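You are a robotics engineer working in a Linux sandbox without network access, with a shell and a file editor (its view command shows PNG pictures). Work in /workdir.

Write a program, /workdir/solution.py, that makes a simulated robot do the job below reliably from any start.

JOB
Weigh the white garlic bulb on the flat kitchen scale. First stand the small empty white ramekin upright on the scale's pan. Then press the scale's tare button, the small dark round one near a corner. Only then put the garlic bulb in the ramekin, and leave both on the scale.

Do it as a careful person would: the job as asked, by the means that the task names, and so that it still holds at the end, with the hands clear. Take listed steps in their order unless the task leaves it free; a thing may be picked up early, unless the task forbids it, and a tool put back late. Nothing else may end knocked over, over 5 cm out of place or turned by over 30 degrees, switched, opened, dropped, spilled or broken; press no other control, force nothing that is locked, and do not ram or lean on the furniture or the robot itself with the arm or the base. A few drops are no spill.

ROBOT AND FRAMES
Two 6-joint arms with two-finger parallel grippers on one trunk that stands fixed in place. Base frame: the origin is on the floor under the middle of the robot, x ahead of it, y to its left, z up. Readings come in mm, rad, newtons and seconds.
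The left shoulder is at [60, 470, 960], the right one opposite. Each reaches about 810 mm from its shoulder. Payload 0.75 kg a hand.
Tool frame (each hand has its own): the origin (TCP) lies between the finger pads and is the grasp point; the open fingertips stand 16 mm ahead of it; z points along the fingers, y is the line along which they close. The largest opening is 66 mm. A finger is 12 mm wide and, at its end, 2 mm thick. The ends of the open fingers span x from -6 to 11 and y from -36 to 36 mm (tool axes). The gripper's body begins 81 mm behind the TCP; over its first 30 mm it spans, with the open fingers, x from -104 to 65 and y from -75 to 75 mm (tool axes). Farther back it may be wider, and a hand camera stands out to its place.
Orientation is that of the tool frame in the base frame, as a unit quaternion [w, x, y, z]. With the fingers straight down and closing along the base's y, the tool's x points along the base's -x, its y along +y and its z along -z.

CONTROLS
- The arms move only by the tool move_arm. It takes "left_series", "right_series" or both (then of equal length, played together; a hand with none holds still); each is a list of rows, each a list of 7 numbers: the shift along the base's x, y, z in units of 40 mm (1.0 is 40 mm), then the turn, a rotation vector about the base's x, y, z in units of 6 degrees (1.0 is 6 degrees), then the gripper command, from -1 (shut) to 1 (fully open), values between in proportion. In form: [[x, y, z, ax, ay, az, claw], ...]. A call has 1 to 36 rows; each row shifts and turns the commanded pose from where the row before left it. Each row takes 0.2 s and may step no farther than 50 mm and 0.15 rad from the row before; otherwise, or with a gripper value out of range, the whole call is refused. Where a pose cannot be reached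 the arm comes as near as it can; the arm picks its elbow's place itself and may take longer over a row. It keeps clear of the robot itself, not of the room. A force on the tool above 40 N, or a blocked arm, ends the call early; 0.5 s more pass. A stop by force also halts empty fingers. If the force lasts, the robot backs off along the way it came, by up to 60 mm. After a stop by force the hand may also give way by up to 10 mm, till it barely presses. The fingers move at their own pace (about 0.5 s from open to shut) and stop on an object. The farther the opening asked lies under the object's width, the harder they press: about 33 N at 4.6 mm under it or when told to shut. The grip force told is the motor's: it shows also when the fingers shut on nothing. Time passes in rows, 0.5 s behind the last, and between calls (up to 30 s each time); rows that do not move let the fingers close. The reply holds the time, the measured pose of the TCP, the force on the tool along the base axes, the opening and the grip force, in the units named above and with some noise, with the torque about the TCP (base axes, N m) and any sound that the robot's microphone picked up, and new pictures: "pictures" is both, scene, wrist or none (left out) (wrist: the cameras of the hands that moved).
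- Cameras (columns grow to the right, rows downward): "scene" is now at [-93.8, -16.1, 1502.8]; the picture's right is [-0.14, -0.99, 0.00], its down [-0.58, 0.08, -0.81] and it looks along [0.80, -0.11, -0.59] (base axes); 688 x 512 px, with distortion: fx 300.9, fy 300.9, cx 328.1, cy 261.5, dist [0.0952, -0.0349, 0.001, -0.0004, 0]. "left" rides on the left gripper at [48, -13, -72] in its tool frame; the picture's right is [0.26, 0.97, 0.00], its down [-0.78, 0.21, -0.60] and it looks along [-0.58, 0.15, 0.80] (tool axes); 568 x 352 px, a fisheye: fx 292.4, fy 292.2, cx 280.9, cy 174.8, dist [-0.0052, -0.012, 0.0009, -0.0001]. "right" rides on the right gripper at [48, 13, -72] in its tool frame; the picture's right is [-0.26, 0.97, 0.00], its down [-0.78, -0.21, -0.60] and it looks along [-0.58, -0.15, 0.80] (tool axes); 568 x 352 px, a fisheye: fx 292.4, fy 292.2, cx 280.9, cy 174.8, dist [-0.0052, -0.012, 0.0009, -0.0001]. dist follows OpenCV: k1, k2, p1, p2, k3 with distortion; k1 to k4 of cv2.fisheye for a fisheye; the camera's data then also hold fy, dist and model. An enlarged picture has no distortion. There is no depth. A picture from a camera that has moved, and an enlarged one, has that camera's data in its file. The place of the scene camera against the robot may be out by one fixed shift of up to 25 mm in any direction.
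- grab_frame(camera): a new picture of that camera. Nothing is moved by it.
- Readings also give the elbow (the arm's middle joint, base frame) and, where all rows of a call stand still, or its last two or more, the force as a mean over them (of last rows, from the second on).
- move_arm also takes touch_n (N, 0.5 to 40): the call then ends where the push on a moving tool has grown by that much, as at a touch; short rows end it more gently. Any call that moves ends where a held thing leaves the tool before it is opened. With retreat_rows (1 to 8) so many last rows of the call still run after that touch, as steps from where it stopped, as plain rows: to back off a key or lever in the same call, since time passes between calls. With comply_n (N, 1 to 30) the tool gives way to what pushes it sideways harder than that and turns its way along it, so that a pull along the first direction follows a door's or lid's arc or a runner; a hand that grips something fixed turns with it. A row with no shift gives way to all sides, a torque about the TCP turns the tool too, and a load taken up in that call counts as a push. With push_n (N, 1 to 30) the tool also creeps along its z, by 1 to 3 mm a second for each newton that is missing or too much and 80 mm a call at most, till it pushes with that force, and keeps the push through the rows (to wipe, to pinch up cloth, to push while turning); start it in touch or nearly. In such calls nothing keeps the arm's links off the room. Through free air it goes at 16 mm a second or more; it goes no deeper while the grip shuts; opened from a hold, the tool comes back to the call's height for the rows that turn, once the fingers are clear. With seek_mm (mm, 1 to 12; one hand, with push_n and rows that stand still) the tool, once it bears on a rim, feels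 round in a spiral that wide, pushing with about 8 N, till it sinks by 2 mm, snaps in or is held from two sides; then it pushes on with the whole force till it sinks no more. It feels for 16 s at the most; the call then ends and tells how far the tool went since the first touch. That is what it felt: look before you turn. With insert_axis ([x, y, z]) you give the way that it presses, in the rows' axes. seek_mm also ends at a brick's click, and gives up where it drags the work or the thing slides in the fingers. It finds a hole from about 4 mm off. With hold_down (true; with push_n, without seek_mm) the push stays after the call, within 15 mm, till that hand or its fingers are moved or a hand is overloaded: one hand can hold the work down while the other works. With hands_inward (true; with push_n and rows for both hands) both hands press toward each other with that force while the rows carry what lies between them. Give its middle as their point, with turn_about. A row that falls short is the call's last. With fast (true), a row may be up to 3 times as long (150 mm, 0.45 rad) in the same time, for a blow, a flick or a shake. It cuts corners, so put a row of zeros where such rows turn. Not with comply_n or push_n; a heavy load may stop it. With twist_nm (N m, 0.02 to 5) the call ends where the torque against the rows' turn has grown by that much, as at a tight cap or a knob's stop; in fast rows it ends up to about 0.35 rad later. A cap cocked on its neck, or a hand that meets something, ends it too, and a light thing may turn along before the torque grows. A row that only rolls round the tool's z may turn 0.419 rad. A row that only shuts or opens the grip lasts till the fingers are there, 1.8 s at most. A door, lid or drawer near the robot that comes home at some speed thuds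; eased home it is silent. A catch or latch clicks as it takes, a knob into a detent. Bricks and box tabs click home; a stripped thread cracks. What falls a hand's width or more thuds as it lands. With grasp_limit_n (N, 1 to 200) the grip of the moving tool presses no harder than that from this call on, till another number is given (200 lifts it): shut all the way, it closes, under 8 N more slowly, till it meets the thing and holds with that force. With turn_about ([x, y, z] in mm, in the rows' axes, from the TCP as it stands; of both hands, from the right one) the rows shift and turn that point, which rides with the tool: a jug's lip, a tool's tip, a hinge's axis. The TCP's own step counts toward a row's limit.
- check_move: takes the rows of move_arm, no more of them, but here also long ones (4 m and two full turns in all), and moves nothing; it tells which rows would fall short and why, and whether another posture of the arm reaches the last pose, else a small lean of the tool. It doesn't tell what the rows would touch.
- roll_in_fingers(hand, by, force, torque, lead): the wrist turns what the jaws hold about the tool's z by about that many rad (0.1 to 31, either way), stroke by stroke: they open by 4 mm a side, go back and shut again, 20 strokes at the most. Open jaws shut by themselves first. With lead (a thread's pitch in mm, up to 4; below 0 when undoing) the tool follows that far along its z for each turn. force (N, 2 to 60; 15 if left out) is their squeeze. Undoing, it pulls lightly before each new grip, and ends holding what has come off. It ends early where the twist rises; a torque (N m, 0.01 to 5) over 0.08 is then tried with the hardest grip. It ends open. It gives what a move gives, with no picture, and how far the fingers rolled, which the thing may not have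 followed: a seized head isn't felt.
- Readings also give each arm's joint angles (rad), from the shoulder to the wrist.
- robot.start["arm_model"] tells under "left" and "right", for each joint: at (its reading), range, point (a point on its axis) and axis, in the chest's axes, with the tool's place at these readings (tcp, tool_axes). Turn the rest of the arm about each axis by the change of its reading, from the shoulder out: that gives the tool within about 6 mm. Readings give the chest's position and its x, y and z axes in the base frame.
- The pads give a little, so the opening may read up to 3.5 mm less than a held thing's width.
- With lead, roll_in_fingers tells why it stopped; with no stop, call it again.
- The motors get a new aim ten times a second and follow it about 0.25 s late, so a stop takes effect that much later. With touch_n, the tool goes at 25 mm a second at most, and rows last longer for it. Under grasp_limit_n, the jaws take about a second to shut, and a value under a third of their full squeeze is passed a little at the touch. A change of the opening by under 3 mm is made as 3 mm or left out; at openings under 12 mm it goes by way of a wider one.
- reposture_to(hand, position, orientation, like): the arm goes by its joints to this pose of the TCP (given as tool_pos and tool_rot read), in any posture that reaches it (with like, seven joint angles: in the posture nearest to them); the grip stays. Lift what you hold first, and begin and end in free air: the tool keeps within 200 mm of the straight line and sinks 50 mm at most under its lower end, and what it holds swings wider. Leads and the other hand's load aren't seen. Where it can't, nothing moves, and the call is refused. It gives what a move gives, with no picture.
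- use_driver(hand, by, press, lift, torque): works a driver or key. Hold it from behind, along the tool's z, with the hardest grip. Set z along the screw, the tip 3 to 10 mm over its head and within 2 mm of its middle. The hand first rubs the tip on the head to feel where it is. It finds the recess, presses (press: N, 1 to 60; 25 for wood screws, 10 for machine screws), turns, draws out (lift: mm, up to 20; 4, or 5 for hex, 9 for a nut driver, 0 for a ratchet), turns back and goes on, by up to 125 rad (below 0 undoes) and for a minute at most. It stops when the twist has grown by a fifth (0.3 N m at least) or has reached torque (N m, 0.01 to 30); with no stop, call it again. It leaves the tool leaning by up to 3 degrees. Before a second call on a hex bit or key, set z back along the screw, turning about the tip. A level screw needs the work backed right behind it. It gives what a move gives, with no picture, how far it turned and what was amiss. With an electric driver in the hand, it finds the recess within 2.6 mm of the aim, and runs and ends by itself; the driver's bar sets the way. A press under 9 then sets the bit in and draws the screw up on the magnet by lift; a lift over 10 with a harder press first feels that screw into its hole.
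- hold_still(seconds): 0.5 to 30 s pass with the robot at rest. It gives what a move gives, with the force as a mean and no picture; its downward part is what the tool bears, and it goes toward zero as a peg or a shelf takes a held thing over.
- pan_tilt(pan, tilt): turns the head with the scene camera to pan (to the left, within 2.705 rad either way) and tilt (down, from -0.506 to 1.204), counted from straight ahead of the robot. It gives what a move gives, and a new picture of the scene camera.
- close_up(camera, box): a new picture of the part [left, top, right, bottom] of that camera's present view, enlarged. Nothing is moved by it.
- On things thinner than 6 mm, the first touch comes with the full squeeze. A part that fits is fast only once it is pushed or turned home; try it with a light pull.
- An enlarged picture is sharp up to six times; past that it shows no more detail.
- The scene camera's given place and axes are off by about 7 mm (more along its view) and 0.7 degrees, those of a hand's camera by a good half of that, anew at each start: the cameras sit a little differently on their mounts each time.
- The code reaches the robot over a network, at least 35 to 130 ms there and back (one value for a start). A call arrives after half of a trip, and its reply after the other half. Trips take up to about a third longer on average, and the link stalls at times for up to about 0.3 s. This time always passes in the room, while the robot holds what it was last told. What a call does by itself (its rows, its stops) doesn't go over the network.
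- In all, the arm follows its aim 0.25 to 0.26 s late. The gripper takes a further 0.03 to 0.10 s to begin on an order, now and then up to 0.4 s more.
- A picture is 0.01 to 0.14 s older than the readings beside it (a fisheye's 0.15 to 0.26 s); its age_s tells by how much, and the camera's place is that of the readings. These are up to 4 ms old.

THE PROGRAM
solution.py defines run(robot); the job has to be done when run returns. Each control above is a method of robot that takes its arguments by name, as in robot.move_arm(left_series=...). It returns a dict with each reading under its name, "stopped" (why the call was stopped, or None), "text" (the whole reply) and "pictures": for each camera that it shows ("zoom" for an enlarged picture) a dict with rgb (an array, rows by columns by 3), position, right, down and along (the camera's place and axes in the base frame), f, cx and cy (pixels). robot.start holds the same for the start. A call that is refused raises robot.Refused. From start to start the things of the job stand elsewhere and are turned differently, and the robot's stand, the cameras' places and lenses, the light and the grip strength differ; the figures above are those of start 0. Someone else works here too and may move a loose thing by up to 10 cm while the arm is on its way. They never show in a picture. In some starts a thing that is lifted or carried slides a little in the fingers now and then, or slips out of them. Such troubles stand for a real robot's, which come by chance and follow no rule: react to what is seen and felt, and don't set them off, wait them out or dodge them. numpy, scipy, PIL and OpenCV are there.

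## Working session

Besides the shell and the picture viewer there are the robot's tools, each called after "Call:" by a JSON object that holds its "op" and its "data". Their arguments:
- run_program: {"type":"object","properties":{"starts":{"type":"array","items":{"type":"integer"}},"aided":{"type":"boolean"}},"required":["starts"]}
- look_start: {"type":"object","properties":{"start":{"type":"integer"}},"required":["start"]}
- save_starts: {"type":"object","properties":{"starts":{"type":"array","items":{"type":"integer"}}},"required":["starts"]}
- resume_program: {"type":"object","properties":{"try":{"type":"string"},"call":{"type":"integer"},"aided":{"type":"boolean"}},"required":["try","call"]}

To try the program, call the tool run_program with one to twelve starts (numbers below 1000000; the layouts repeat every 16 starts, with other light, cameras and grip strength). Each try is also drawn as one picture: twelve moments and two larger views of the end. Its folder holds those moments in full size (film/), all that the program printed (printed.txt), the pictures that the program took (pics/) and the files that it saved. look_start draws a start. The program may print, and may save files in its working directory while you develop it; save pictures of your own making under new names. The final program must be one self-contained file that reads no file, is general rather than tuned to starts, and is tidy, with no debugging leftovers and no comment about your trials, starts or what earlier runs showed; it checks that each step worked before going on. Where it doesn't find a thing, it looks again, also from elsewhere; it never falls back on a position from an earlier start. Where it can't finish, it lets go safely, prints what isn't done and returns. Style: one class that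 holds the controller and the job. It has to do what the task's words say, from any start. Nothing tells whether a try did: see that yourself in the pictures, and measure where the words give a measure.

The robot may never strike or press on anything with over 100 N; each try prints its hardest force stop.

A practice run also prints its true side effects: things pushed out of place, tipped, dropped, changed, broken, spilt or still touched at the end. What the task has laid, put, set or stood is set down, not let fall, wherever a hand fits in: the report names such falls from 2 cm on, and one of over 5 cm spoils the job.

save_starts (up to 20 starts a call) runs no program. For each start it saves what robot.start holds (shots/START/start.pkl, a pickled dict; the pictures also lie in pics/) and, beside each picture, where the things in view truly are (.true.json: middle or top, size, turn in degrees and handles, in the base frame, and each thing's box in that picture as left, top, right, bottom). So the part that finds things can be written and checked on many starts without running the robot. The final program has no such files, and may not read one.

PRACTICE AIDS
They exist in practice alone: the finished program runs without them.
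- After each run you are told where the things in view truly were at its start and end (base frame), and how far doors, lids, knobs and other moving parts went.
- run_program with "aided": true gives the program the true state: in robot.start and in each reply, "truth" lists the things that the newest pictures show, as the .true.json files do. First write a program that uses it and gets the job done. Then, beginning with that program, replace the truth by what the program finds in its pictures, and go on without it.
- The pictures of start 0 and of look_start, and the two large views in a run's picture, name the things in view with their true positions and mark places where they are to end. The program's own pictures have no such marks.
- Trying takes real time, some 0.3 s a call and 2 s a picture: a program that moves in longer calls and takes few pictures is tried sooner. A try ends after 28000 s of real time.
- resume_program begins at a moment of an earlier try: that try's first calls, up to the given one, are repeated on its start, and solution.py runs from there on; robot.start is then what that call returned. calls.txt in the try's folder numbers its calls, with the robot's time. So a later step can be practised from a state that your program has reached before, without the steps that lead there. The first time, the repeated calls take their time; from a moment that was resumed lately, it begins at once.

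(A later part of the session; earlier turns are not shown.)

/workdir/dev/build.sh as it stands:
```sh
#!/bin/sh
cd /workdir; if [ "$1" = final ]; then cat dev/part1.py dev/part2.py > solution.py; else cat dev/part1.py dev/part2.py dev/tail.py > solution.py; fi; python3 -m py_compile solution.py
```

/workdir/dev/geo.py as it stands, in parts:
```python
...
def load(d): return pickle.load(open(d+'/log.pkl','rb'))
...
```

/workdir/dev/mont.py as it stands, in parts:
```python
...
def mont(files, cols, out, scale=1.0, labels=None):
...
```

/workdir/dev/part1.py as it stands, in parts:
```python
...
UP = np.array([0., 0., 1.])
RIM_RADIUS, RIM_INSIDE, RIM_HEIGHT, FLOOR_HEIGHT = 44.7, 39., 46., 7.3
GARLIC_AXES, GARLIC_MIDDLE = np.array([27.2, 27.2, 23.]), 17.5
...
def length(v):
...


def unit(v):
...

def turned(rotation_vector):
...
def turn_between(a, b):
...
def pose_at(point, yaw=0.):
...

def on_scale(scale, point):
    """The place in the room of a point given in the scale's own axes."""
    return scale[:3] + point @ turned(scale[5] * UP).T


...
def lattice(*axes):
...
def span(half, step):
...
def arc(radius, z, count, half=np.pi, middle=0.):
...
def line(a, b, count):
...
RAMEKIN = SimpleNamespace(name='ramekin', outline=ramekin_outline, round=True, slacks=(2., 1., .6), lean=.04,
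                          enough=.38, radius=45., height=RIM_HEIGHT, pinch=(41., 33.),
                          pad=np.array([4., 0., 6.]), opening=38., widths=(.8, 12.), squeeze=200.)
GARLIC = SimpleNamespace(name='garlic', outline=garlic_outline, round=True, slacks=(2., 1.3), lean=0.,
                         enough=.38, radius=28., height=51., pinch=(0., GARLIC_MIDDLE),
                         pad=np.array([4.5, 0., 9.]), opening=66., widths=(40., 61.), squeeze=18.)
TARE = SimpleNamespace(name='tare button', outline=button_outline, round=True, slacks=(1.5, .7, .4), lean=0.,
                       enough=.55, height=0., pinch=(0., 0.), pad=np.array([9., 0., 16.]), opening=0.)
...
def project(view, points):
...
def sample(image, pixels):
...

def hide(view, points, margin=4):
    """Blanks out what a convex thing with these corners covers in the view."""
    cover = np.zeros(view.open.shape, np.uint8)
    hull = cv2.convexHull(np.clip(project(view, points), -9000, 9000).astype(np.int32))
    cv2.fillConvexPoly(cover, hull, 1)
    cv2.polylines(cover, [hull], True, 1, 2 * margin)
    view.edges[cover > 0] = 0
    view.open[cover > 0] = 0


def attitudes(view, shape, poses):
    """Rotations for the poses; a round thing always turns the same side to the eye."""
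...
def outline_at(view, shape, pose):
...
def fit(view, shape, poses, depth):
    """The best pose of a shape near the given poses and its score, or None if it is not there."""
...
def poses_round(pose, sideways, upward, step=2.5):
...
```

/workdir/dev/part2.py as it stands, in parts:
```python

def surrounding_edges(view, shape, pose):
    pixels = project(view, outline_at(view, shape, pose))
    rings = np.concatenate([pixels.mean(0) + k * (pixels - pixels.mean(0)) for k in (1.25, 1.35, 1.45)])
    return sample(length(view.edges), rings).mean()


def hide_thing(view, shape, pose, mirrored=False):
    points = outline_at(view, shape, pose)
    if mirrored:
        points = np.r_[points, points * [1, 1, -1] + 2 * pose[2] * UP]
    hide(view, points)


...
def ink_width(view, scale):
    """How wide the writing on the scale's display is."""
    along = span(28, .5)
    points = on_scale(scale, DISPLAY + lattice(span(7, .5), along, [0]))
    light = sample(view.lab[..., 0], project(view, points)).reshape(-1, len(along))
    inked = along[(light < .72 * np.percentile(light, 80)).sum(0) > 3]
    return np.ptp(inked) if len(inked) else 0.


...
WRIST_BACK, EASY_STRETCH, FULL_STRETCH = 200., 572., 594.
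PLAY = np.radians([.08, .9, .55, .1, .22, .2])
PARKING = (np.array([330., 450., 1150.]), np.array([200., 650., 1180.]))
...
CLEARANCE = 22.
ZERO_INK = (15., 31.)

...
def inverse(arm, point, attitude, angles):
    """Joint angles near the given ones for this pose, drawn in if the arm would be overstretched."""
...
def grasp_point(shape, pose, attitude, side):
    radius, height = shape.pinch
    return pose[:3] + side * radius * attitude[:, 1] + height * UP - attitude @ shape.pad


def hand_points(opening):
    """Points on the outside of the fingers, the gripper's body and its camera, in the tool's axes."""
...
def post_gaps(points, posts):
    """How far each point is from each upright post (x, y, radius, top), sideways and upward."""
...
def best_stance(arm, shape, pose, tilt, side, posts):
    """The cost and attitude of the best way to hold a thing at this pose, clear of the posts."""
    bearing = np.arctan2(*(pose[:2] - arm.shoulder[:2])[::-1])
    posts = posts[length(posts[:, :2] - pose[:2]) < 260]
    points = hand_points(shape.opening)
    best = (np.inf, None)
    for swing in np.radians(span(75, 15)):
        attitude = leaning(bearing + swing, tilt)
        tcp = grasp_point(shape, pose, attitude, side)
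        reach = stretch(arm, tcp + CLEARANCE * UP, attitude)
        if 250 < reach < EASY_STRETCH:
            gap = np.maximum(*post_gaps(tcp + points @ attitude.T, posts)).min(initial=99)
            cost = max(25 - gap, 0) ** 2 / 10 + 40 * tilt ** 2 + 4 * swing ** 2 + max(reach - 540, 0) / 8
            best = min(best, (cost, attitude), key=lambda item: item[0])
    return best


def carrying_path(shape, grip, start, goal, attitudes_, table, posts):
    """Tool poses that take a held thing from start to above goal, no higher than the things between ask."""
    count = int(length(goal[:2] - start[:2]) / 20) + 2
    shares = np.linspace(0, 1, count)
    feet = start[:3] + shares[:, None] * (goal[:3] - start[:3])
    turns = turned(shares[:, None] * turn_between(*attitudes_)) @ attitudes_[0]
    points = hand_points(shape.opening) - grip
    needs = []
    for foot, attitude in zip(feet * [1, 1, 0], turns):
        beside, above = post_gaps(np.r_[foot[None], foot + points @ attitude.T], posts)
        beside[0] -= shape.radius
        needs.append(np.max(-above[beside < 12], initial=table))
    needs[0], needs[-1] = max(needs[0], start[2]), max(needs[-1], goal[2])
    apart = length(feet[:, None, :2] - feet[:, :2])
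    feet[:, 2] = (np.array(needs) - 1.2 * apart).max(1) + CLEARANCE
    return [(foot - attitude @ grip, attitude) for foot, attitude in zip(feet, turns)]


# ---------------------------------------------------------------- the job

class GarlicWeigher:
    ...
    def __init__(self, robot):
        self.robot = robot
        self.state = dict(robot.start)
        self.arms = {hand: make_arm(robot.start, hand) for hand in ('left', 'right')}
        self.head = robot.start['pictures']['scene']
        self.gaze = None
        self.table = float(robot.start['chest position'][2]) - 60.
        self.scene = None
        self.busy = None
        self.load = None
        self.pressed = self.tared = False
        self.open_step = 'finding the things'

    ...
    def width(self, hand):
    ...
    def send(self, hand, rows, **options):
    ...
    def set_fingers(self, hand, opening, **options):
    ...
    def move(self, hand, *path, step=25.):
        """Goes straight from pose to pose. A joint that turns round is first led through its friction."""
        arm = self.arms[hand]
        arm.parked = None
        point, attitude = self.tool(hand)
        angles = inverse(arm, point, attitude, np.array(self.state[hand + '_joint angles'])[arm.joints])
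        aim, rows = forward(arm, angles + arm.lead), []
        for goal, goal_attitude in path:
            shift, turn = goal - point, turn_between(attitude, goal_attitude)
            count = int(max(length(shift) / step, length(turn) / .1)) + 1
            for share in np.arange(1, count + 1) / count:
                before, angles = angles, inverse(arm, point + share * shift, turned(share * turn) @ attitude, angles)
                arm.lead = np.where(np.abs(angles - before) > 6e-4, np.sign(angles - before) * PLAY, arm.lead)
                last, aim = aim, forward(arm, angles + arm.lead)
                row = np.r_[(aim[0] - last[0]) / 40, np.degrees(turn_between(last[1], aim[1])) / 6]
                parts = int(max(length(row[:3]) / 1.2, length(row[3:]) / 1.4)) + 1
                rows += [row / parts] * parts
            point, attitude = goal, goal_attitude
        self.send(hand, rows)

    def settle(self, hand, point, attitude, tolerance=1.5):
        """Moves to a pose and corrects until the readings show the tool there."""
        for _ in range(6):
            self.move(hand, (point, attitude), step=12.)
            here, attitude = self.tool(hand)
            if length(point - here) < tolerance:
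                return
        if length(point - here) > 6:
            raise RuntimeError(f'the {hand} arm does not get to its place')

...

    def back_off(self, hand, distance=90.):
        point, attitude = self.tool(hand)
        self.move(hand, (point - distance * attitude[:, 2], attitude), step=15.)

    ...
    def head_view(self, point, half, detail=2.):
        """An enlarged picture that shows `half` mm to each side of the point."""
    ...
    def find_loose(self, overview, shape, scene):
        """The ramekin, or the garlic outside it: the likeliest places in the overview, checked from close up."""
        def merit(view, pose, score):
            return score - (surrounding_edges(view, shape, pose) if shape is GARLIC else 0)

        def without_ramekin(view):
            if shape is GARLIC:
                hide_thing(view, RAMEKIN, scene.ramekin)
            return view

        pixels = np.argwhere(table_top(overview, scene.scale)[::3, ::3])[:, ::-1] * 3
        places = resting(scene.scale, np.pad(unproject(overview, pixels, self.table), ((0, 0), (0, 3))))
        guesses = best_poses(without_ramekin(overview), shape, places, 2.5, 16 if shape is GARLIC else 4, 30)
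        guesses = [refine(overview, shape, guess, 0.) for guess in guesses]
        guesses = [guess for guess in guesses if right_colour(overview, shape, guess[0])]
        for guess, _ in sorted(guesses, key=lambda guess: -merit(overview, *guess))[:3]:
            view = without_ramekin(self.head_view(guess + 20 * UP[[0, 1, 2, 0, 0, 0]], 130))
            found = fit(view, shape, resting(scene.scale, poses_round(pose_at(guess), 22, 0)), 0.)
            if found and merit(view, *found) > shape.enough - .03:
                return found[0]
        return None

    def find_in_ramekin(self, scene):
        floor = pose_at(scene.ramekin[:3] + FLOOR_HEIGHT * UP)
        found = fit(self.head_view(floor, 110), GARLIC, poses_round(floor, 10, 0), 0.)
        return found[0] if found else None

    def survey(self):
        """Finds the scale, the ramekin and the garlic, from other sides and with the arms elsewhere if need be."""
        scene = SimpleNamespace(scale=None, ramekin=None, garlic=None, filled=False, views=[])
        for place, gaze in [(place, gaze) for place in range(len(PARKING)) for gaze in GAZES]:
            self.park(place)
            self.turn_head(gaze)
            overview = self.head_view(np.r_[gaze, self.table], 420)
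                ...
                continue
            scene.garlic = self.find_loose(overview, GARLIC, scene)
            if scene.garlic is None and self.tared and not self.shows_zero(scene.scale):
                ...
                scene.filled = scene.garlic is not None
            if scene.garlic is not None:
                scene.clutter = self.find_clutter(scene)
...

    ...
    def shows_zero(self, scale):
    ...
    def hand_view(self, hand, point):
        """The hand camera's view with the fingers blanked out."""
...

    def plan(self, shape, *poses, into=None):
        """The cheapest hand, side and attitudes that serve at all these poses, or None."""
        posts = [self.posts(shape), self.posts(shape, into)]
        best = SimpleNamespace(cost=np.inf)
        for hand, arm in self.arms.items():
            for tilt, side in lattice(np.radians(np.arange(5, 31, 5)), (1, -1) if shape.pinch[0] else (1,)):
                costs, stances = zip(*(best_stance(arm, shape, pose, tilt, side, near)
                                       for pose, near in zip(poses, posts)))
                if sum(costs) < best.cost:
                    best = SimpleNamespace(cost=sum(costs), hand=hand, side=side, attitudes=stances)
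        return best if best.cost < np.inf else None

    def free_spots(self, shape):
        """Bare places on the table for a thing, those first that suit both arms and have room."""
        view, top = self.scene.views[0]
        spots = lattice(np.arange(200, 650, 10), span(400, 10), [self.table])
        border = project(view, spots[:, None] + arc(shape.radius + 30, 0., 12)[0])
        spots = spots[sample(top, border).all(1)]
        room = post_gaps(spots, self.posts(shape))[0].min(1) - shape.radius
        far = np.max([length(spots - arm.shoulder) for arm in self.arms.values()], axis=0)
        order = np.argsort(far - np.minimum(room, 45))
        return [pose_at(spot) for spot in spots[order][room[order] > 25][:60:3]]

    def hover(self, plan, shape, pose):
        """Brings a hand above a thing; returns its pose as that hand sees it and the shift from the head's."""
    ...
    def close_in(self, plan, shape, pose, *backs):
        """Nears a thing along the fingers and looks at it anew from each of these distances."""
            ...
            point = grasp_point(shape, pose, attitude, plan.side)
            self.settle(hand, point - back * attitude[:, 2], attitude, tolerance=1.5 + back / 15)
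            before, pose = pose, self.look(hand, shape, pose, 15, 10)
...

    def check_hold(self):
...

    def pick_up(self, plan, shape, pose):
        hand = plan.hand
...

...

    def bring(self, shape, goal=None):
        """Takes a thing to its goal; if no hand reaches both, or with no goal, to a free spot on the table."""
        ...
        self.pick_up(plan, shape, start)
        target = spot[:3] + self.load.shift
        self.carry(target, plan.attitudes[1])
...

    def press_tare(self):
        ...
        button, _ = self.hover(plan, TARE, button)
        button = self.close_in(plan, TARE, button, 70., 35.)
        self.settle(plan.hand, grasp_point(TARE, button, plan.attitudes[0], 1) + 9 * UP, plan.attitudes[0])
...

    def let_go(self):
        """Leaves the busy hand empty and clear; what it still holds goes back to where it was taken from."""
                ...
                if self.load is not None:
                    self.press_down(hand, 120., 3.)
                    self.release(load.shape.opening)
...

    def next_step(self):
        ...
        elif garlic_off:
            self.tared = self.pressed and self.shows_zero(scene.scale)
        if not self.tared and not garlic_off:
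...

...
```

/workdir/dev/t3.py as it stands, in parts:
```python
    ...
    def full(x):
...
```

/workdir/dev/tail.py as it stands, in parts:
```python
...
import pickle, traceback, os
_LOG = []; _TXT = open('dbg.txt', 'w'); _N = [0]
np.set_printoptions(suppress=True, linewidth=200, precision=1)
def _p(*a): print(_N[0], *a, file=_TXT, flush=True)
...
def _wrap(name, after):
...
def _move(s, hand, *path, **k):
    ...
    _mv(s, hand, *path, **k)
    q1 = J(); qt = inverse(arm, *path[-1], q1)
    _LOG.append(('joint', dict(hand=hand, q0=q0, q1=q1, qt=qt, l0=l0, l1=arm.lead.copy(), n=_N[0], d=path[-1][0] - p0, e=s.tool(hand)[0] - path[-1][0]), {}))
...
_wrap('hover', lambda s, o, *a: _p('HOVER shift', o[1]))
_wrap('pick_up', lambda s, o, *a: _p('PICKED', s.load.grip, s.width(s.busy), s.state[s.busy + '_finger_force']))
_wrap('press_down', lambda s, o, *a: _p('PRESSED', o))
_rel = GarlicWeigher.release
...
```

```bash
cd /workdir; cat > dev/j2.py <<'E'
import pickle,sys,numpy as np
np.set_printoptions(suppress=True,linewidth=220,precision=2,formatter={'float':lambda x:f'{x:5.2f}'})
o=pickle.load(open(sys.argv[1]+'/id.pkl','rb')); D=np.degrees; L=[]
for k,(t,c,q,F,J) in enumerate(o):
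    if k%63==0: c0=c
    tau=J[:3].T@F/1000
    L.append(f"{t:4} c{D(c-c0)[1:3]} q{D(q-c0)[[1,2,4]]} t{(tau[1:3]-tau[4])}")
for a,b in zip(L[:63],L[63:]): print(a,'|',b)
E
python3 dev/j2.py runs/008_start32
```

```text
zero c[ 0.00  0.00] q[ 0.43  0.71  0.26] t[-2.23  1.19] | zero c[ 0.00  0.00] q[ 0.18  0.26  0.18] t[-2.03 -0.90]
zero c[ 0.00  0.00] q[ 0.48  0.60  0.32] t[-2.85  0.64] | zero c[ 0.00  0.00] q[ 0.18  0.29  0.15] t[-2.29 -1.05]
zero c[ 0.00  0.00] q[ 0.50  0.57  0.34] t[-2.23  0.75] | zero c[ 0.00  0.00] q[ 0.17  0.35  0.10] t[-2.42 -1.07]
j1   c[ 0.35  0.00] q[ 0.62  0.76  0.10] t[-2.66  0.03] | j1   c[ 0.35  0.00] q[ 0.47  0.30 -0.01] t[-1.92 -1.08]
j1   c[ 0.70  0.00] q[ 1.19  0.62 -0.04] t[-2.13  0.41] | j1   c[ 0.70  0.00] q[ 0.91  0.38 -0.10] t[-1.69  0.22]
j1   c[ 1.05  0.00] q[ 1.16  0.86 -0.34] t[-1.91 -0.44] | j1   c[ 1.05  0.00] q[ 1.04  0.52 -0.26] t[-2.53 -2.06]
j1   c[ 1.40  0.00] q[ 1.67  0.62  0.21] t[-2.86  0.33] | j1   c[ 1.40  0.00] q[ 1.48  0.59 -0.17] t[-1.48  0.33]
j1   c[ 1.75  0.00] q[ 2.01  0.70  0.10] t[-1.58  1.20] | j1   c[ 1.75  0.00] q[ 2.02  0.41  0.09] t[-1.48  0.86]
j1   c[ 2.10  0.00] q[ 2.64  0.51  0.08] t[-2.30  1.46] | j1   c[ 2.10  0.00] q[ 2.20  0.39  0.15] t[-2.85 -1.44]
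j1   c[ 2.45  0.00] q[ 2.79  0.67 -0.24] t[-2.31  0.95] | j1   c[ 2.45  0.00] q[ 2.57  0.48 -0.11] t[-2.26 -1.01]
j1   c[ 2.80  0.00] q[ 3.35  0.49  0.12] t[-1.78  1.50] | j1   c[ 2.80  0.00] q[ 3.15  0.49  0.02] t[-2.35  1.11]
j1   c[ 2.45  0.00] q[ 3.40  0.37  0.25] t[-1.31 -0.13] | j1   c[ 2.45  0.00] q[ 3.14  0.53 -0.01] t[-1.21  1.38]
j1   c[ 2.10  0.00] q[ 3.34  0.47  0.04] t[ 0.50 -0.68] | j1   c[ 2.10  0.00] q[ 3.14  0.50  0.03] t[ 0.09  0.94]
j1   c[ 1.75  0.00] q[ 3.43  0.25  0.24] t[ 1.23 -1.05] | j1   c[ 1.75  0.00] q[ 3.18  0.09  0.55] t[-0.32  0.95]
j1   c[ 1.40  0.00] q[ 3.40  0.28  0.23] t[ 2.64 -0.22] | j1   c[ 1.40  0.00] q[ 3.17  0.09  0.25] t[ 1.50  0.84]
j1   c[ 1.05  0.00] q[ 3.33 -0.05  0.64] t[ 2.04  2.19] | j1   c[ 1.05  0.00] q[ 3.17  0.06  0.28] t[ 2.64  0.67]
j1   c[ 0.70  0.00] q[ 3.35 -0.12  0.37] t[ 3.61 -0.83] | j1   c[ 0.70  0.00] q[ 3.16  0.03  0.32] t[ 2.83 -0.38]
j1   c[ 0.35  0.00] q[ 3.25  0.02  0.23] t[ 3.86  0.72] | j1   c[ 0.35  0.00] q[ 2.90  0.06  0.27] t[ 3.52 -1.22]
j1   c[ 0.00  0.00] q[ 3.22 -0.24  0.62] t[ 4.41  2.52] | j1   c[ 0.00  0.00] q[ 2.32  0.39 -0.25] t[ 3.79 -1.24]
j1   c[-0.35  0.00] q[ 2.49  0.04  0.40] t[ 4.73 -0.57] | j1   c[-0.35  0.00] q[ 2.27  0.43 -0.13] t[ 4.24  1.66]
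j1   c[-0.70  0.00] q[ 2.27  0.06  0.37] t[ 4.21 -0.25] | j1   c[-0.70  0.00] q[ 1.78  0.34  0.05] t[ 3.55  0.06]
j1   c[-1.05  0.00] q[ 1.60  0.47 -0.19] t[ 4.55  0.42] | j1   c[-1.05  0.00] q[ 1.36  0.41 -0.02] t[ 3.46 -0.76]
j1   c[-1.40  0.00] q[ 1.36  0.42  0.00] t[ 4.99  0.51] | j1   c[-1.40  0.00] q[ 1.25  0.28  0.11] t[ 4.09  1.74]
j1   c[-1.05  0.00] q[ 1.28  0.89 -0.29] t[ 4.55 -0.78] | j1   c[-1.05  0.00] q[ 1.23  0.26  0.00] t[ 3.30 -1.15]
j1   c[-0.70  0.00] q[ 1.20  0.91 -0.06] t[ 2.32  2.16] | j1   c[-0.70  0.00] q[ 1.20  0.29 -0.10] t[ 2.32 -0.85]
j1   c[-0.35  0.00] q[ 1.29  0.76 -0.28] t[ 2.77 -0.88] | j1   c[-0.35  0.00] q[ 1.23  0.24  0.28] t[ 1.06  1.63]
j1   c[ 0.00  0.00] q[ 1.22  0.94 -0.28] t[ 0.28  1.38] | j1   c[ 0.00  0.00] q[ 1.20  0.29  0.05] t[-0.02 -1.64]
j1   c[ 0.35  0.00] q[ 1.24  0.88 -0.25] t[-0.89  0.08] | j1   c[ 0.35  0.00] q[ 1.25  0.22  0.18] t[-0.28  0.48]
j1   c[ 0.70  0.00] q[ 1.25  0.80 -0.17] t[-1.81 -0.45] | j1   c[ 0.70  0.00] q[ 1.18  0.50 -0.28] t[-1.23 -2.06]
j1   c[ 1.05  0.00] q[ 1.29  0.73 -0.20] t[-1.90 -0.64] | j1   c[ 1.05  0.00] q[ 1.20  0.61 -0.27] t[-1.84  0.11]
j1   c[ 1.40  0.00] q[ 1.42  0.82 -0.41] t[-2.47 -1.79] | j1   c[ 1.40  0.00] q[ 1.94  0.23  0.36] t[-1.56  0.67]
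j1   c[ 1.75  0.00] q[ 2.43  0.22  0.38] t[-2.04  1.57] | j1   c[ 1.75  0.00] q[ 2.15  0.37  0.05] t[-1.49  1.58]
j1   c[ 2.10  0.00] q[ 2.41  0.56 -0.19] t[-1.95 -1.78] | j1   c[ 2.10  0.00] q[ 2.28  0.39 -0.10] t[-2.22 -0.92]
j2   c[ 2.10  0.35] q[ 2.48  0.75 -0.19] t[-1.81 -1.67] | j2   c[ 2.10  0.35] q[ 2.60  0.45  0.14] t[-1.75  0.83]
j2   c[ 2.10  0.70] q[ 2.40  1.21 -0.26] t[-1.51 -1.41] | j2   c[ 2.10  0.70] q[ 2.67  0.59  0.16] t[-2.05 -1.94]
j2   c[ 2.10  1.05] q[ 2.69  1.44  0.25] t[-2.30  0.79] | j2   c[ 2.10  1.05] q[ 2.65  1.17 -0.02] t[-1.31 -1.62]
j2   c[ 2.10  1.40] q[ 2.59  2.08 -0.28] t[-1.92  0.55] | j2   c[ 2.10  1.40] q[ 2.63  1.63 -0.07] t[-1.36 -1.81]
j2   c[ 2.10  1.75] q[ 2.64  2.02 -0.22] t[-2.36 -0.76] | j2   c[ 2.10  1.75] q[ 2.73  1.74  0.06] t[-0.92 -1.48]
j2   c[ 2.10  2.10] q[ 2.71  2.11 -0.02] t[-1.61 -1.37] | j2   c[ 2.10  2.10] q[ 2.71  2.11  0.01] t[-1.28 -1.73]
j2   c[ 2.10  2.45] q[ 2.91  2.46  0.46] t[-2.07  1.66] | j2   c[ 2.10  2.45] q[ 2.69  2.45 -0.04] t[-1.36 -1.64]
j2   c[ 2.10  2.80] q[ 2.94  2.89  0.17] t[-1.19 -1.70] | j2   c[ 2.10  2.80] q[ 2.69  2.82  0.06] t[-1.65 -0.70]
j2   c[ 2.10  2.45] q[ 2.89  2.99  0.22] t[-1.18  1.73] | j2   c[ 2.10  2.45] q[ 2.67  2.87  0.02] t[-1.24 -0.64]
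j2   c[ 2.10  2.10] q[ 2.95  2.86  0.30] t[-0.77  1.33] | j2   c[ 2.10  2.10] q[ 2.72  2.53  0.31] t[-1.12  2.03]
j2   c[ 2.10  1.75] q[ 2.91  2.16  0.30] t[-1.45 -0.15] | j2   c[ 2.10  1.75] q[ 2.68  2.44  0.19] t[-1.53  1.73]
j2   c[ 2.10  1.40] q[ 2.91  2.15  0.25] t[-1.22  1.30] | j2   c[ 2.10  1.40] q[ 2.74  2.05  0.22] t[-1.19  1.71]
j2   c[ 2.10  1.05] q[ 2.90  1.80  0.21] t[-1.83  0.42] | j2   c[ 2.10  1.05] q[ 2.75  1.85  0.15] t[-0.83  1.77]
j2   c[ 2.10  0.70] q[ 2.89  0.76  0.45] t[-2.10 -0.73] | j2   c[ 2.10  0.70] q[ 2.70  1.37  0.16] t[-1.44  1.29]
j2   c[ 2.10  0.35] q[ 2.78  0.68  0.19] t[-2.13  1.62] | j2   c[ 2.10  0.35] q[ 2.64  0.91  0.22] t[-1.41  1.48]
j2   c[ 2.10  0.00] q[ 2.92 -0.05  0.57] t[-1.61  1.97] | j2   c[ 2.10  0.00] q[ 2.62  0.90  0.15] t[-1.80  1.48]
j2   c[ 2.10 -0.35] q[ 3.00 -0.22  0.34] t[-1.69 -0.39] | j2   c[ 2.10 -0.35] q[ 2.72  0.32  0.04] t[-1.29  0.25]
j2   c[ 2.10 -0.70] q[ 2.87 -0.09  0.08] t[-1.78  1.52] | j2   c[ 2.10 -0.70] q[ 2.70 -0.26  0.27] t[-1.63  1.93]
j2   c[ 2.10 -1.05] q[ 2.89 -0.22  0.19] t[-1.86  1.08] | j2   c[ 2.10 -1.05] q[ 2.70 -0.26  0.17] t[-0.85  0.60]
j2   c[ 2.10 -1.40] q[ 2.92 -1.17  0.44] t[-2.24  1.32] | j2   c[ 2.10 -1.40] q[ 2.77 -0.50  0.33] t[-1.13  1.60]
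j2   c[ 2.10 -1.05] q[ 2.92 -0.47 -0.20] t[-1.04 -1.76] | j2   c[ 2.10 -1.05] q[ 2.76 -0.45 -0.09] t[-0.97 -0.80]
j2   c[ 2.10 -0.70] q[ 2.95  0.14 -0.31] t[ 0.20 -1.33] | j2   c[ 2.10 -0.70] q[ 2.76 -0.42 -0.14] t[-0.94 -0.45]
j2   c[ 2.10 -0.35] q[ 2.93  0.19 -0.09] t[-0.77  0.30] | j2   c[ 2.10 -0.35] q[ 2.76 -0.30 -0.18] t[-1.43 -0.78]
j2   c[ 2.10  0.00] q[ 3.00  0.10 -0.02] t[-1.26 -1.39] | j2   c[ 2.10  0.00] q[ 2.79  0.23 -0.13] t[-1.00 -1.83]
j2   c[ 2.10  0.35] q[ 3.00  0.29  0.10] t[-1.19 -1.50] | j2   c[ 2.10  0.35] q[ 2.79  0.31 -0.06] t[-1.26 -1.13]
j2   c[ 2.10  0.70] q[ 3.03  0.47  0.05] t[-1.91 -1.71] | j2   c[ 2.10  0.70] q[ 2.85  0.70  0.12] t[-0.91  0.30]
j2   c[ 2.10  1.05] q[ 3.06  1.11 -0.10] t[-1.19 -1.14] | j2   c[ 2.10  1.05] q[ 2.80  1.37 -0.00] t[-0.68 -1.55]
j2   c[ 2.10  1.40] q[ 3.03  1.45 -0.15] t[-0.46 -1.21] | j2   c[ 2.10  1.40] q[ 2.81  1.76 -0.22] t[-0.61  0.42]
j2   c[ 2.10  1.75] q[ 3.12  1.68  0.09] t[-1.23 -0.26] | j2   c[ 2.10  1.75] q[ 2.86  1.77 -0.03] t[-0.58 -1.20]
j2   c[ 2.10  2.10] q[ 3.18  2.28  0.06] t[-0.66 -1.77] | j2   c[ 2.10  2.10] q[ 2.82  2.17 -0.13] t[-0.39 -1.29]
```

```bash
cd /workdir; cat > dev/vf.py <<'E'
import pickle,sys,numpy as np,cv2
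sys.path.insert(0,'/workdir/dev')
from mont import mont
# usage: vf.py cols scale run:n,n,n run:n ...
ims=[];lab=[]
import glob
for a in sys.argv[3:]:
    run,ns=a.split(':'); d=glob.glob(f'/workdir/runs/{run}')[0]; st,log=pickle.load(open(d+'/log.pkl','rb'))
    calls=[e for e in log if e[0] not in('fit','joint')]
    for n in map(int,ns.split(',')):
        p=list(calls[n-1][2]['pictures'].values())[0]; im=cv2.imdecode(p['rgb'],1)[...,::-1].copy(); t=''
        for e in log:
            if e[0]=='fit' and e[1]['n']==n:
                k=p['f']/e[1]['f']; m=cv2.resize(e[1]['open'].astype(np.uint8),im.shape[1::-1]); cs,_=cv2.findContours(1-m,0,1); cv2.drawContours(im,cs,-1,(0,200,0),1)
                for q in e[1]['px']: cv2.circle(im,(int(((q[0]+.5)*k-.5)*16),int(((q[1]+.5)*k-.5)*16)),18,(0,0,255) if e[1]['score'] else (255,0,0),-1,shift=4)
                t=f"{e[1]['score'] or 0:.2f}"
        c=np.zeros((568,688,3),np.uint8); c[:im.shape[0],:im.shape[1]]=im[:568,:688]; ims.append(im); lab.append(f"{d.split('start')[-1]}:{n} {t}")
H=max(i.shape[0] for i in ims);W=max(i.shape[1] for i in ims)
ims=[cv2.copyMakeBorder(i,0,H-i.shape[0],0,W-i.shape[1],0) for i in ims]
mont(ims,int(sys.argv[1]),'/workdir/dev/m1.png',float(sys.argv[2]),lab)
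E
python3 dev/vf.py 4 0.7 007_start32:11,21,107,78,157,160,201,204,213,224,97,221
```

```text
(no output)
```

View /workdir/dev/m1.png

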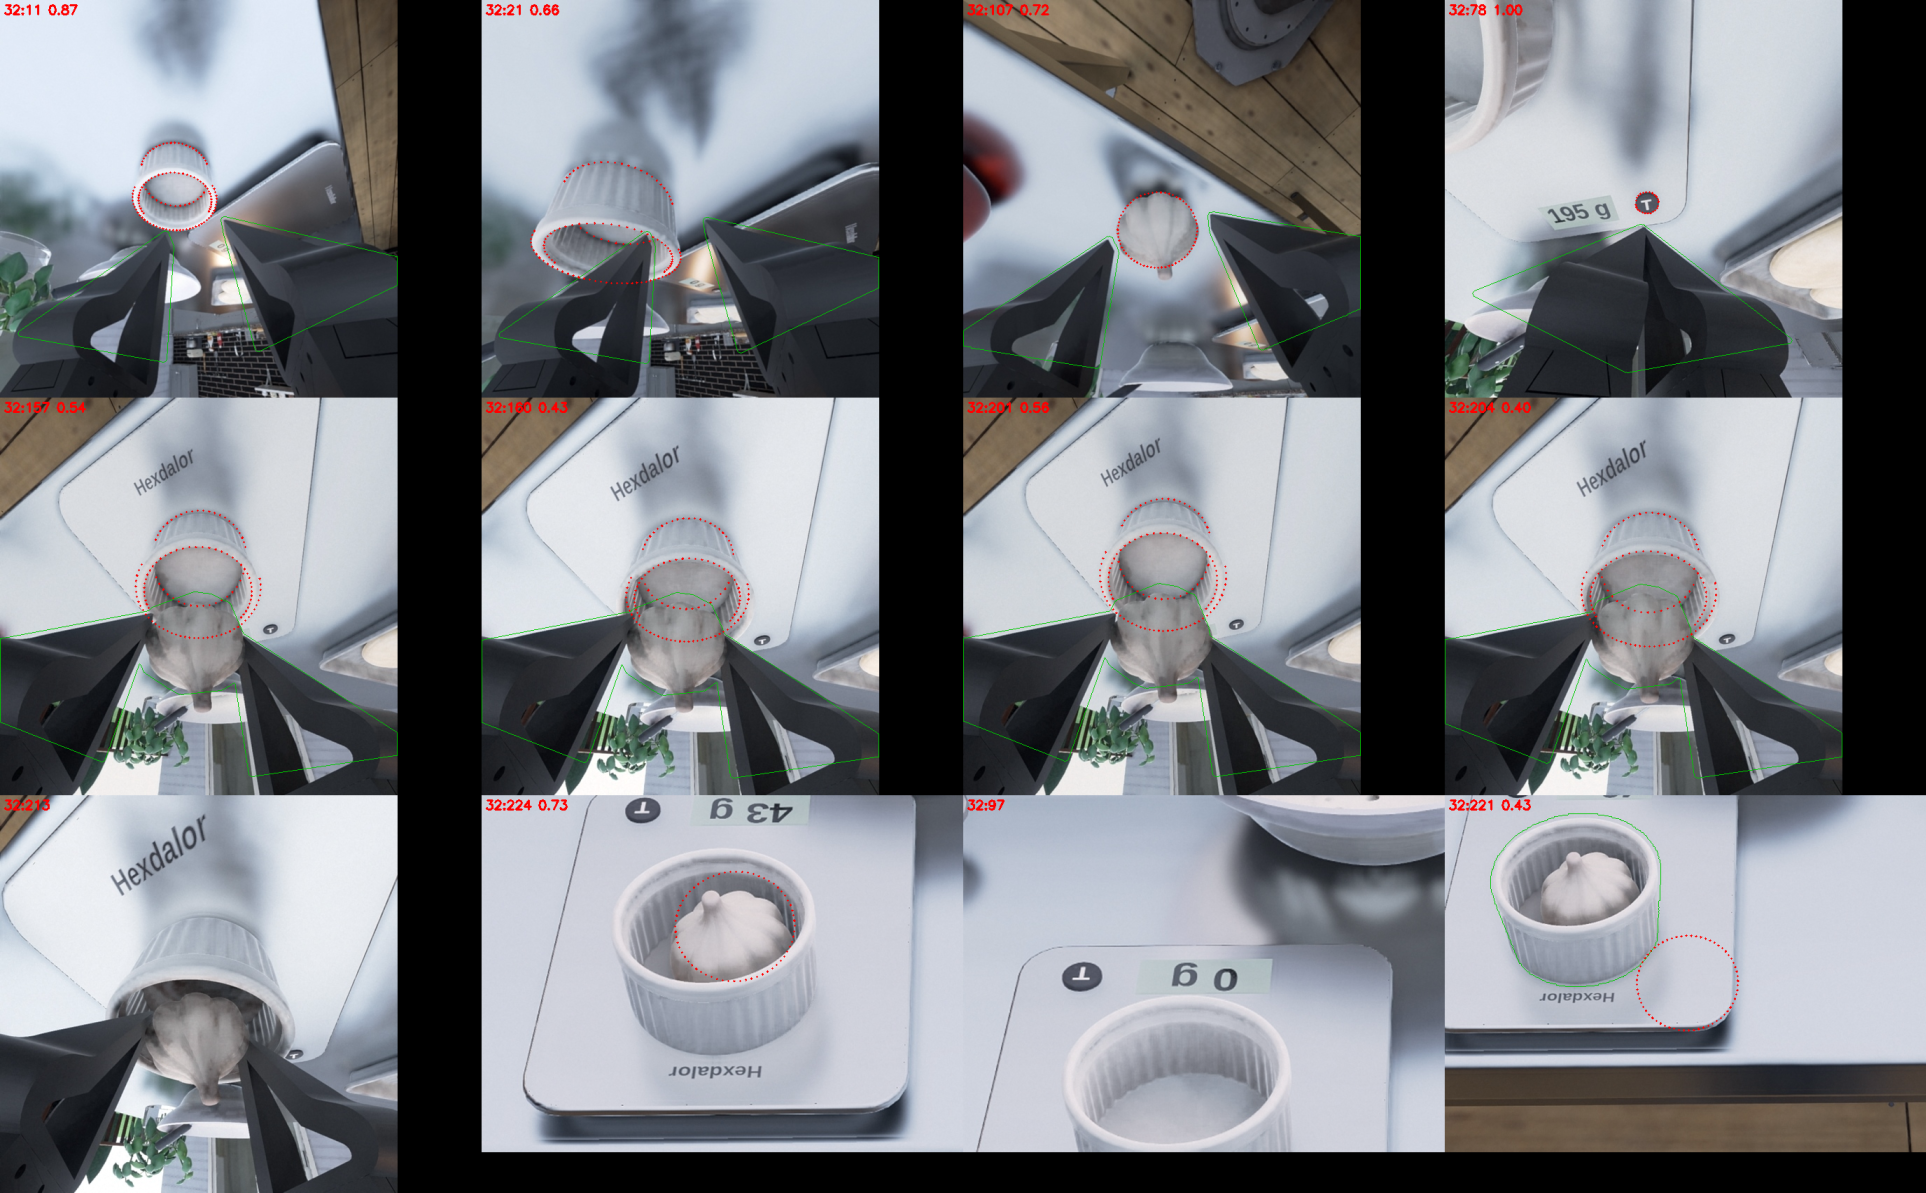

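```bash
cd /workdir; python3 - <<'E'
import re
s=open('dev/part1.py').read()
s=s.replace('''def hide(view, points, margin=4):
    """Blanks out what a convex thing with these corners covers in the view."""
    cover = np.zeros(view.open.shape, np.uint8)
    hull = cv2.convexHull(np.clip(project(view, points), -9000, 9000).astype(np.int32))
    cv2.fillConvexPoly(cover, hull, 1)
    cv2.polylines(cover, [hull], True, 1, 2 * margin)
    view.edges[cover > 0] = 0
    view.open[cover > 0] = 0
''','''def hide(view, points, all_else=False):
    """Blanks out what a convex thing with these corners covers in the view, or all else."""
    hull = cv2.convexHull(np.clip(project(view, points), -9000, 9000).astype(np.int32))
    cover = cv2.fillConvexPoly(np.full(view.open.shape, all_else, np.uint8), hull, int(not all_else))
    hidden = cv2.polylines(cover, [hull], True, 1, 8) > 0
    view.edges[hidden] = 0
    view.open[hidden] = 0
''')
s=s.replace('''def on_scale(scale, point):''','''def above(pose, height):
    """The point so high on a thing's own axis."""
    return pose[:3] + height * turned(pose[3:] * [1, 1, 0])[:, 2]


def on_scale(scale, point):''')
s=s.replace("pad=np.array([4.5, 0., 9.])","pad=np.array([4.5, 0., 10.])")
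open('dev/part1.py','w').write(s)

s=open('dev/part2.py').read()
def sub(a,b,new):
    global s
    i=s.index(a); j=s.index(b,i); s=s[:i]+new+s[j:]
sub("def surrounding_edges","def hide_thing",'''def merit(view, shape, pose, score):
    """A garlic's plain outline fits much else, so it must also stand alone and show shading."""
    if shape is not GARLIC:
        return score
    pixels = project(view, outline_at(view, shape, pose))
    rings = pixels.mean(0) + np.array([.2, .4, .6, .75, 1.25, 1.35, 1.45])[:, None, None] * (pixels - pixels.mean(0))
    dark, light = np.percentile(sample(view.lab[..., 0], rings[:4]), [3, 80])
    return score - sample(length(view.edges), rings[4:]).mean() - .2 * (dark > .93 * light)


''')
s=s.replace('''    """How wide the writing on the scale's display is."""''','''    """How wide the writing on the scale's display is, in the half that the ramekin does not hide."""''')
s=s.replace("lattice(span(7, .5), along, [0])","lattice(np.arange(0, 8, .5), along, [0])").replace(".sum(0) > 3]",".sum(0) > 2]")
s=s.replace("ZERO_INK = (15., 31.)","ZERO_INK = (15., 35.)")
s=s.replace("PLAY = np.radians([.08, .9, .55, .1, .22, .2])","PLAY = np.radians([.08, 1., .35, .1, .2, .2])\nNOT_WORTH_TURNING = np.radians([.06, .25, .4, .4, .4, .4])")
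s=s.replace("return pose[:3] + side * radius * attitude[:, 1] + height * UP - attitude @ shape.pad","return above(pose, height) + side * radius * attitude[:, 1] - attitude @ shape.pad")
s=s.replace("posts = posts[length(posts[:, :2] - pose[:2]) < 260]","posts = posts[(length(posts[:, :2] - pose[:2]) < 260) & (posts[:, 3] > pose[2] + 4)]")
sub("def carrying_path","# ---------------------------------------------------------------- the job",'''def carrying_path(load, start, goal, first, last, table, posts):
    """Tool poses that take a held thing from start to above goal, no higher than the things between ask."""
    shares = np.linspace(0, 1, int(length(goal[:2] - start[:2]) / 20) + 2)[:, None]
    places = (start[:3] + shares * (goal[:3] - start[:3])) * [1, 1, 0]
    turns = turned(shares * turn_between(first, last)) @ first
    tools = np.array([grasp_point(load.shape, pose_at(place), turn, load.side) for place, turn in zip(places, turns)])
    needs = []
    for place, tool, turn in zip(places, tools, turns):
        beside, over = post_gaps(np.r_[[place], tool + hand_points(load.shape.opening) @ turn.T], posts)
        beside[0] -= load.shape.radius
        needs.append(np.max(-over[beside < 12], initial=table))
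    needs[0], needs[-1] = max(needs[0], start[2]), max(needs[-1], goal[2])
    tools[:, 2] += (np.array(needs) - 1.2 * length(places[:, None] - places)).max(1) + CLEARANCE
    return list(zip(tools, turns))


''')
sub("                before, angles = angles, inverse","                last, aim = aim",'''                change = inverse(arm, point + share * shift, turned(share * turn) @ attitude, angles) - angles
                turns = (change * arm.lead > 0) | (np.abs(change) > NOT_WORTH_TURNING)
                angles, arm.lead = angles + change * turns, np.where(turns, np.sign(change) * PLAY, arm.lead)
''')
sub("    def settle(","    def back_off",'''    def settle(self, hand, point, attitude, tolerance=1.):
        """Moves to a pose and corrects until the readings show the tool there, best along the closing line."""
        missing = np.inf
        for _ in range(4):
            self.move(hand, (point, attitude), step=12.)
            here, attitude = self.tool(hand)
            before, missing = missing, length((point - here) @ attitude / [3.5, 1.8, 3.5])
            if missing < tolerance:
                return
            if missing > max(.8 * before, 2.) and here[2] > point[2] + 6:
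                raise RuntimeError(f'something is in the way of the {hand} hand')

    def press_down(self, hand, height, force):
        """Lowers the tool until it bears on something; tells whether that was at about the expected height."""
        for _ in range(3):
            self.send(hand, np.zeros((2, 6)), push_n=force, insert_axis=[0, 0, -1])
            if self.tool(hand)[0][2] < height + 8:
                break
        self.arms[hand].lead[1:3] = PLAY[1:3]
        return abs(self.tool(hand)[0][2] - height) < 14

''')
sub("        def merit(view, pose, score):","        def without_ramekin","")
s=s.replace("-merit(overview, *guess)","-merit(overview, shape, *guess)").replace("merit(view, *found)","merit(view, shape, *found)")
s=s.replace("self.head_view(guess + 20 * UP[[0, 1, 2, 0, 0, 0]], 130)","self.head_view(above(guess, 20), 130)")
sub("    def find_in_ramekin","    def survey",'''    def find_in_ramekin(self, scene):
        floor = pose_at(above(scene.ramekin, FLOOR_HEIGHT))
        view = self.head_view(floor, 110)
        for height in (RIM_HEIGHT, RIM_HEIGHT - 7):
            hide(view, scene.ramekin[:3] + arc(RIM_INSIDE, height, 30)[0], all_else=True)
        found = fit(view, GARLIC, poses_round(floor, 12, 0), 0.)
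        return found[0] if found else None

''')
sub("            scene.garlic = self.find_loose(overview, GARLIC","            if scene.garlic is not None:",'''            if self.tared and not self.shows_zero(scene.scale):
                scene.garlic = self.find_in_ramekin(scene)
                scene.filled = scene.garlic is not None
            if scene.garlic is None:
                scene.garlic = self.find_loose(overview, GARLIC, scene)
''')
sub("    def plan(","    def free_spots",'''    def plan(self, shape, *poses, into=None):
        """The cheapest hand, side and attitudes that serve at these poses, or None.

        A thing is set down leaning as it was picked up, but the fingers enter the ramekin as upright as they can.
        """
        posts = [self.posts(shape), self.posts(shape, into)]
        tilts = np.radians(np.arange(0, 31, 5))
        best = SimpleNamespace(cost=np.inf)
        for hand, arm in self.arms.items():
            for side in (1, -1) if shape.pinch[0] else (1,):
                choices = [[best_stance(arm, shape, pose, tilt, side, near) for tilt in tilts]
                           for pose, near in zip(poses, posts)]
                if into:
                    upright = next((choice for choice in choices[1] if choice[1] is not None), choices[1][0])
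                    choices[1] = [upright] * len(tilts)
                for stances in list(zip(*choices))[2:]:
                    costs, attitudes_ = zip(*stances)
                    if sum(costs) < best.cost:
                        best = SimpleNamespace(cost=sum(costs), hand=hand, side=side, attitudes=attitudes_)
        return best if best.cost < np.inf else None

''')
s=s.replace("            self.settle(hand, point - back * attitude[:, 2], attitude, tolerance=1.5 + back / 15)","            self.move(hand, (point - back * attitude[:, 2], attitude), step=12.)")
sub("    def pick_up(","    def bring(",'''    def pick_up(self, plan, shape, start):
        hand, attitude = plan.hand, plan.attitudes[0]
        pose, shift = self.hover(plan, shape, start)
        pose = self.close_in(plan, shape, pose, 80., 48., 22.)
        shift[2] = pose[2] - start[2]
        self.settle(hand, grasp_point(shape, pose, attitude, plan.side), attitude)
        self.set_fingers(hand, 0, grasp_limit_n=shape.squeeze)
        self.send(hand, np.zeros((3, 6)))
        self.load = SimpleNamespace(shape=shape, side=plan.side, shift=shift, origin=pose, attitude=attitude)
        self.check_hold()

    def holding_at(self, pose, attitude):
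        return grasp_point(self.load.shape, pose, attitude, self.load.side)

    def carry(self, goal, attitude):
        """Takes the held thing to above a goal that is given as the hand sees it."""
        hand, load = self.busy, self.load
        tcp, now = self.tool(hand)
        posts = self.posts(load.shape) + np.insert(load.shift, 2, 0)
        start = tcp - self.holding_at(np.zeros(6), now)
        path = carrying_path(load, start, goal, now, attitude, self.table + load.shift[2], posts)
        self.settle(hand, *path[0], tolerance=2.)
        self.check_hold()
        self.move(hand, *path[1:])
        self.check_hold()

    def set_down(self, goal, attitude):
        point = self.holding_at(goal, attitude)
        self.move(self.busy, (point + 9 * UP, attitude), step=8.)
        self.check_hold()
        if not self.press_down(self.busy, point[2], 2.):
            raise RuntimeError(f'the {self.load.shape.name} was not borne at the height of its place')
        self.release(self.load.shape.opening)

    def release(self, opening):
        self.load = None
        self.set_fingers(self.busy, opening)
        self.back_off(self.busy)

    def put_in_ramekin(self, attitude):
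        """Centres the fingers in the ramekin, lowers the garlic as far as they fit, and opens just a little."""
        hand = self.busy
        ramekin = pose_at(self.scene.ramekin[:3] + self.load.shift)
        for lift, doubt in ((CLEARANCE, 30), (6, 8), (-8, 4)):
            self.move(hand, (self.holding_at(pose_at(above(ramekin, RIM_HEIGHT) + lift * UP), attitude), attitude), step=8.)
            self.check_hold()
            tcp, now = self.tool(hand)
            view = self.hand_view(hand, ramekin)
            hide(view, tcp + now @ GARLIC.pad + 1.15 * GARLIC_AXES * unit(lattice(*[(-2, -1, 1, 2)] * 3)))
            found = fit(view, RAMEKIN, poses_round(ramekin, doubt, 0), 0.)
            if found is not None:
                ramekin = found[0]
            elif lift == CLEARANCE:
                raise RuntimeError(f'the {hand} hand does not see the ramekin')
        rim = self.holding_at(pose_at(above(ramekin, RIM_HEIGHT)), attitude)
        self.move(hand, (rim - 17 * UP, attitude), step=5.)
        self.check_hold()
        if not self.press_down(hand, rim[2] - 26, 1.5):
            raise RuntimeError('the garlic does not go into the ramekin')
        self.release(self.width(hand) + 6)

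''')
s=s.replace("target = spot[:3] + self.load.shift","target = pose_at(spot[:3] + self.load.shift)")
sub("        button = self.close_in(plan, TARE","    def let_go",'''        button = self.close_in(plan, TARE, button, 80., 48., 28.)
        point = grasp_point(TARE, button, plan.attitudes[0], 1)
        self.settle(plan.hand, point + 8 * UP, plan.attitudes[0])
        self.presses += 1
        self.press_down(plan.hand, point[2], min(5. * self.presses, 25.))
        self.back_off(plan.hand)

''')
s=s.replace("        self.pressed = self.tared = False\n        self.open_step","        self.presses, self.tared = 0, False\n        self.open_step")
s=s.replace("            self.pressed = self.tared = False","            self.presses, self.tared = 0, False").replace("self.tared = self.pressed and","self.tared = self.presses > 0 and")
s=s.replace("self.press_down(hand, 120., 3.)","self.press_down(hand, self.table, 2.)")
open('dev/part2.py','w').write(s)
s=open('dev/tail.py').read()
s=s.replace("_p('PICKED', s.load.grip,","_p('PICKED', s.load.shift,")
s=s.replace("_wrap('press_down', lambda s, o, *a: _p('PRESSED', o))","_wrap('press_down', lambda s, o, h, z, f: _p('PRESSED', o, 'dz %.1f' % (s.tool(h)[0][2] - z), 'moved', s.tool(h)[0] - _last[0], 'F', s.state[h + '_ft_force'], 't', s.state['time_s']))")
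s=s.replace("    q1 = J();","    _last[0] = s.tool(hand)[0]; q1 = J();").replace("_N = [0]","_N = [0]; _last = [0]")
open('dev/tail.py','w').write(s)
E
dev/build.sh; cat > dev/d.sh <<'E'
#!/bin/sh
# d.sh rundir pattern
grep -E "$2" /workdir/runs/$1/dbg.txt | sed 's/np.float64//g; s/array//g; s/  */ /g' | cut -c1-${3:-150}
E
chmod +x dev/d.sh
```

```text
(no output)
```

Call:
{"op": "run_program", "data": {"starts": [32], "aided": true}}

```text
start 32: the program ran to its end; ended at 138 s after 140 calls; force stops 0; side effects: none; picture: runs/009_start32/film.png
truly, at the start (base frame, mm): ramekin middle [509.0, -37.0, 923.0], turned 85.0 degrees; kitchen scale pan top [452.0, 120.0, 918.0], turned 90.0 degrees; kitchen scale tare button middle [556.0, 175.0, 919.0], slid to -0.0 (shut 0.0, open 2.0); garlic bulb middle [396.0, -165.0, 926.0], turned -118.0 degrees; kitchen scale middle [470.0, 120.0, 909.0], turned 90.0 degrees; tomato middle [430.0, -300.0, 925.0], turned 90.0 degrees
truly, at the end (base frame, mm): ramekin middle [440.0, 121.0, 941.0], turned 100.0 degrees; kitchen scale pan top [452.0, 120.0, 918.0], turned 90.0 degrees; kitchen scale tare button middle [556.0, 175.0, 919.0], slid to -0.0 (shut 0.0, open 2.0); garlic bulb middle [436.0, 124.0, 952.0], turned -79.0 degrees; dough ball middle [462.0, 551.0, 919.0]; tomato middle [430.0, -300.0, 925.0], turned 90.0 degrees; dough ball middle [575.0, 479.0, 922.0]; baking tray middle [613.0, 518.0, 913.0], turned 139.0 degrees; dough ball middle [556.0, 653.0, 918.0]; dough ball middle [667.0, 381.0, 917.0]; dough ball middle [669.0, 571.0, 918.0]; kitchen scale middle [470.0, 120.0, 909.0], turned 90.0 degrees
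truly, parts that move: kitchen scale tare button slides from 0 (shut) to 2 (open) mm: -0 at the start, -0 to 0.8 on the way, -0 at the end
Done.
```

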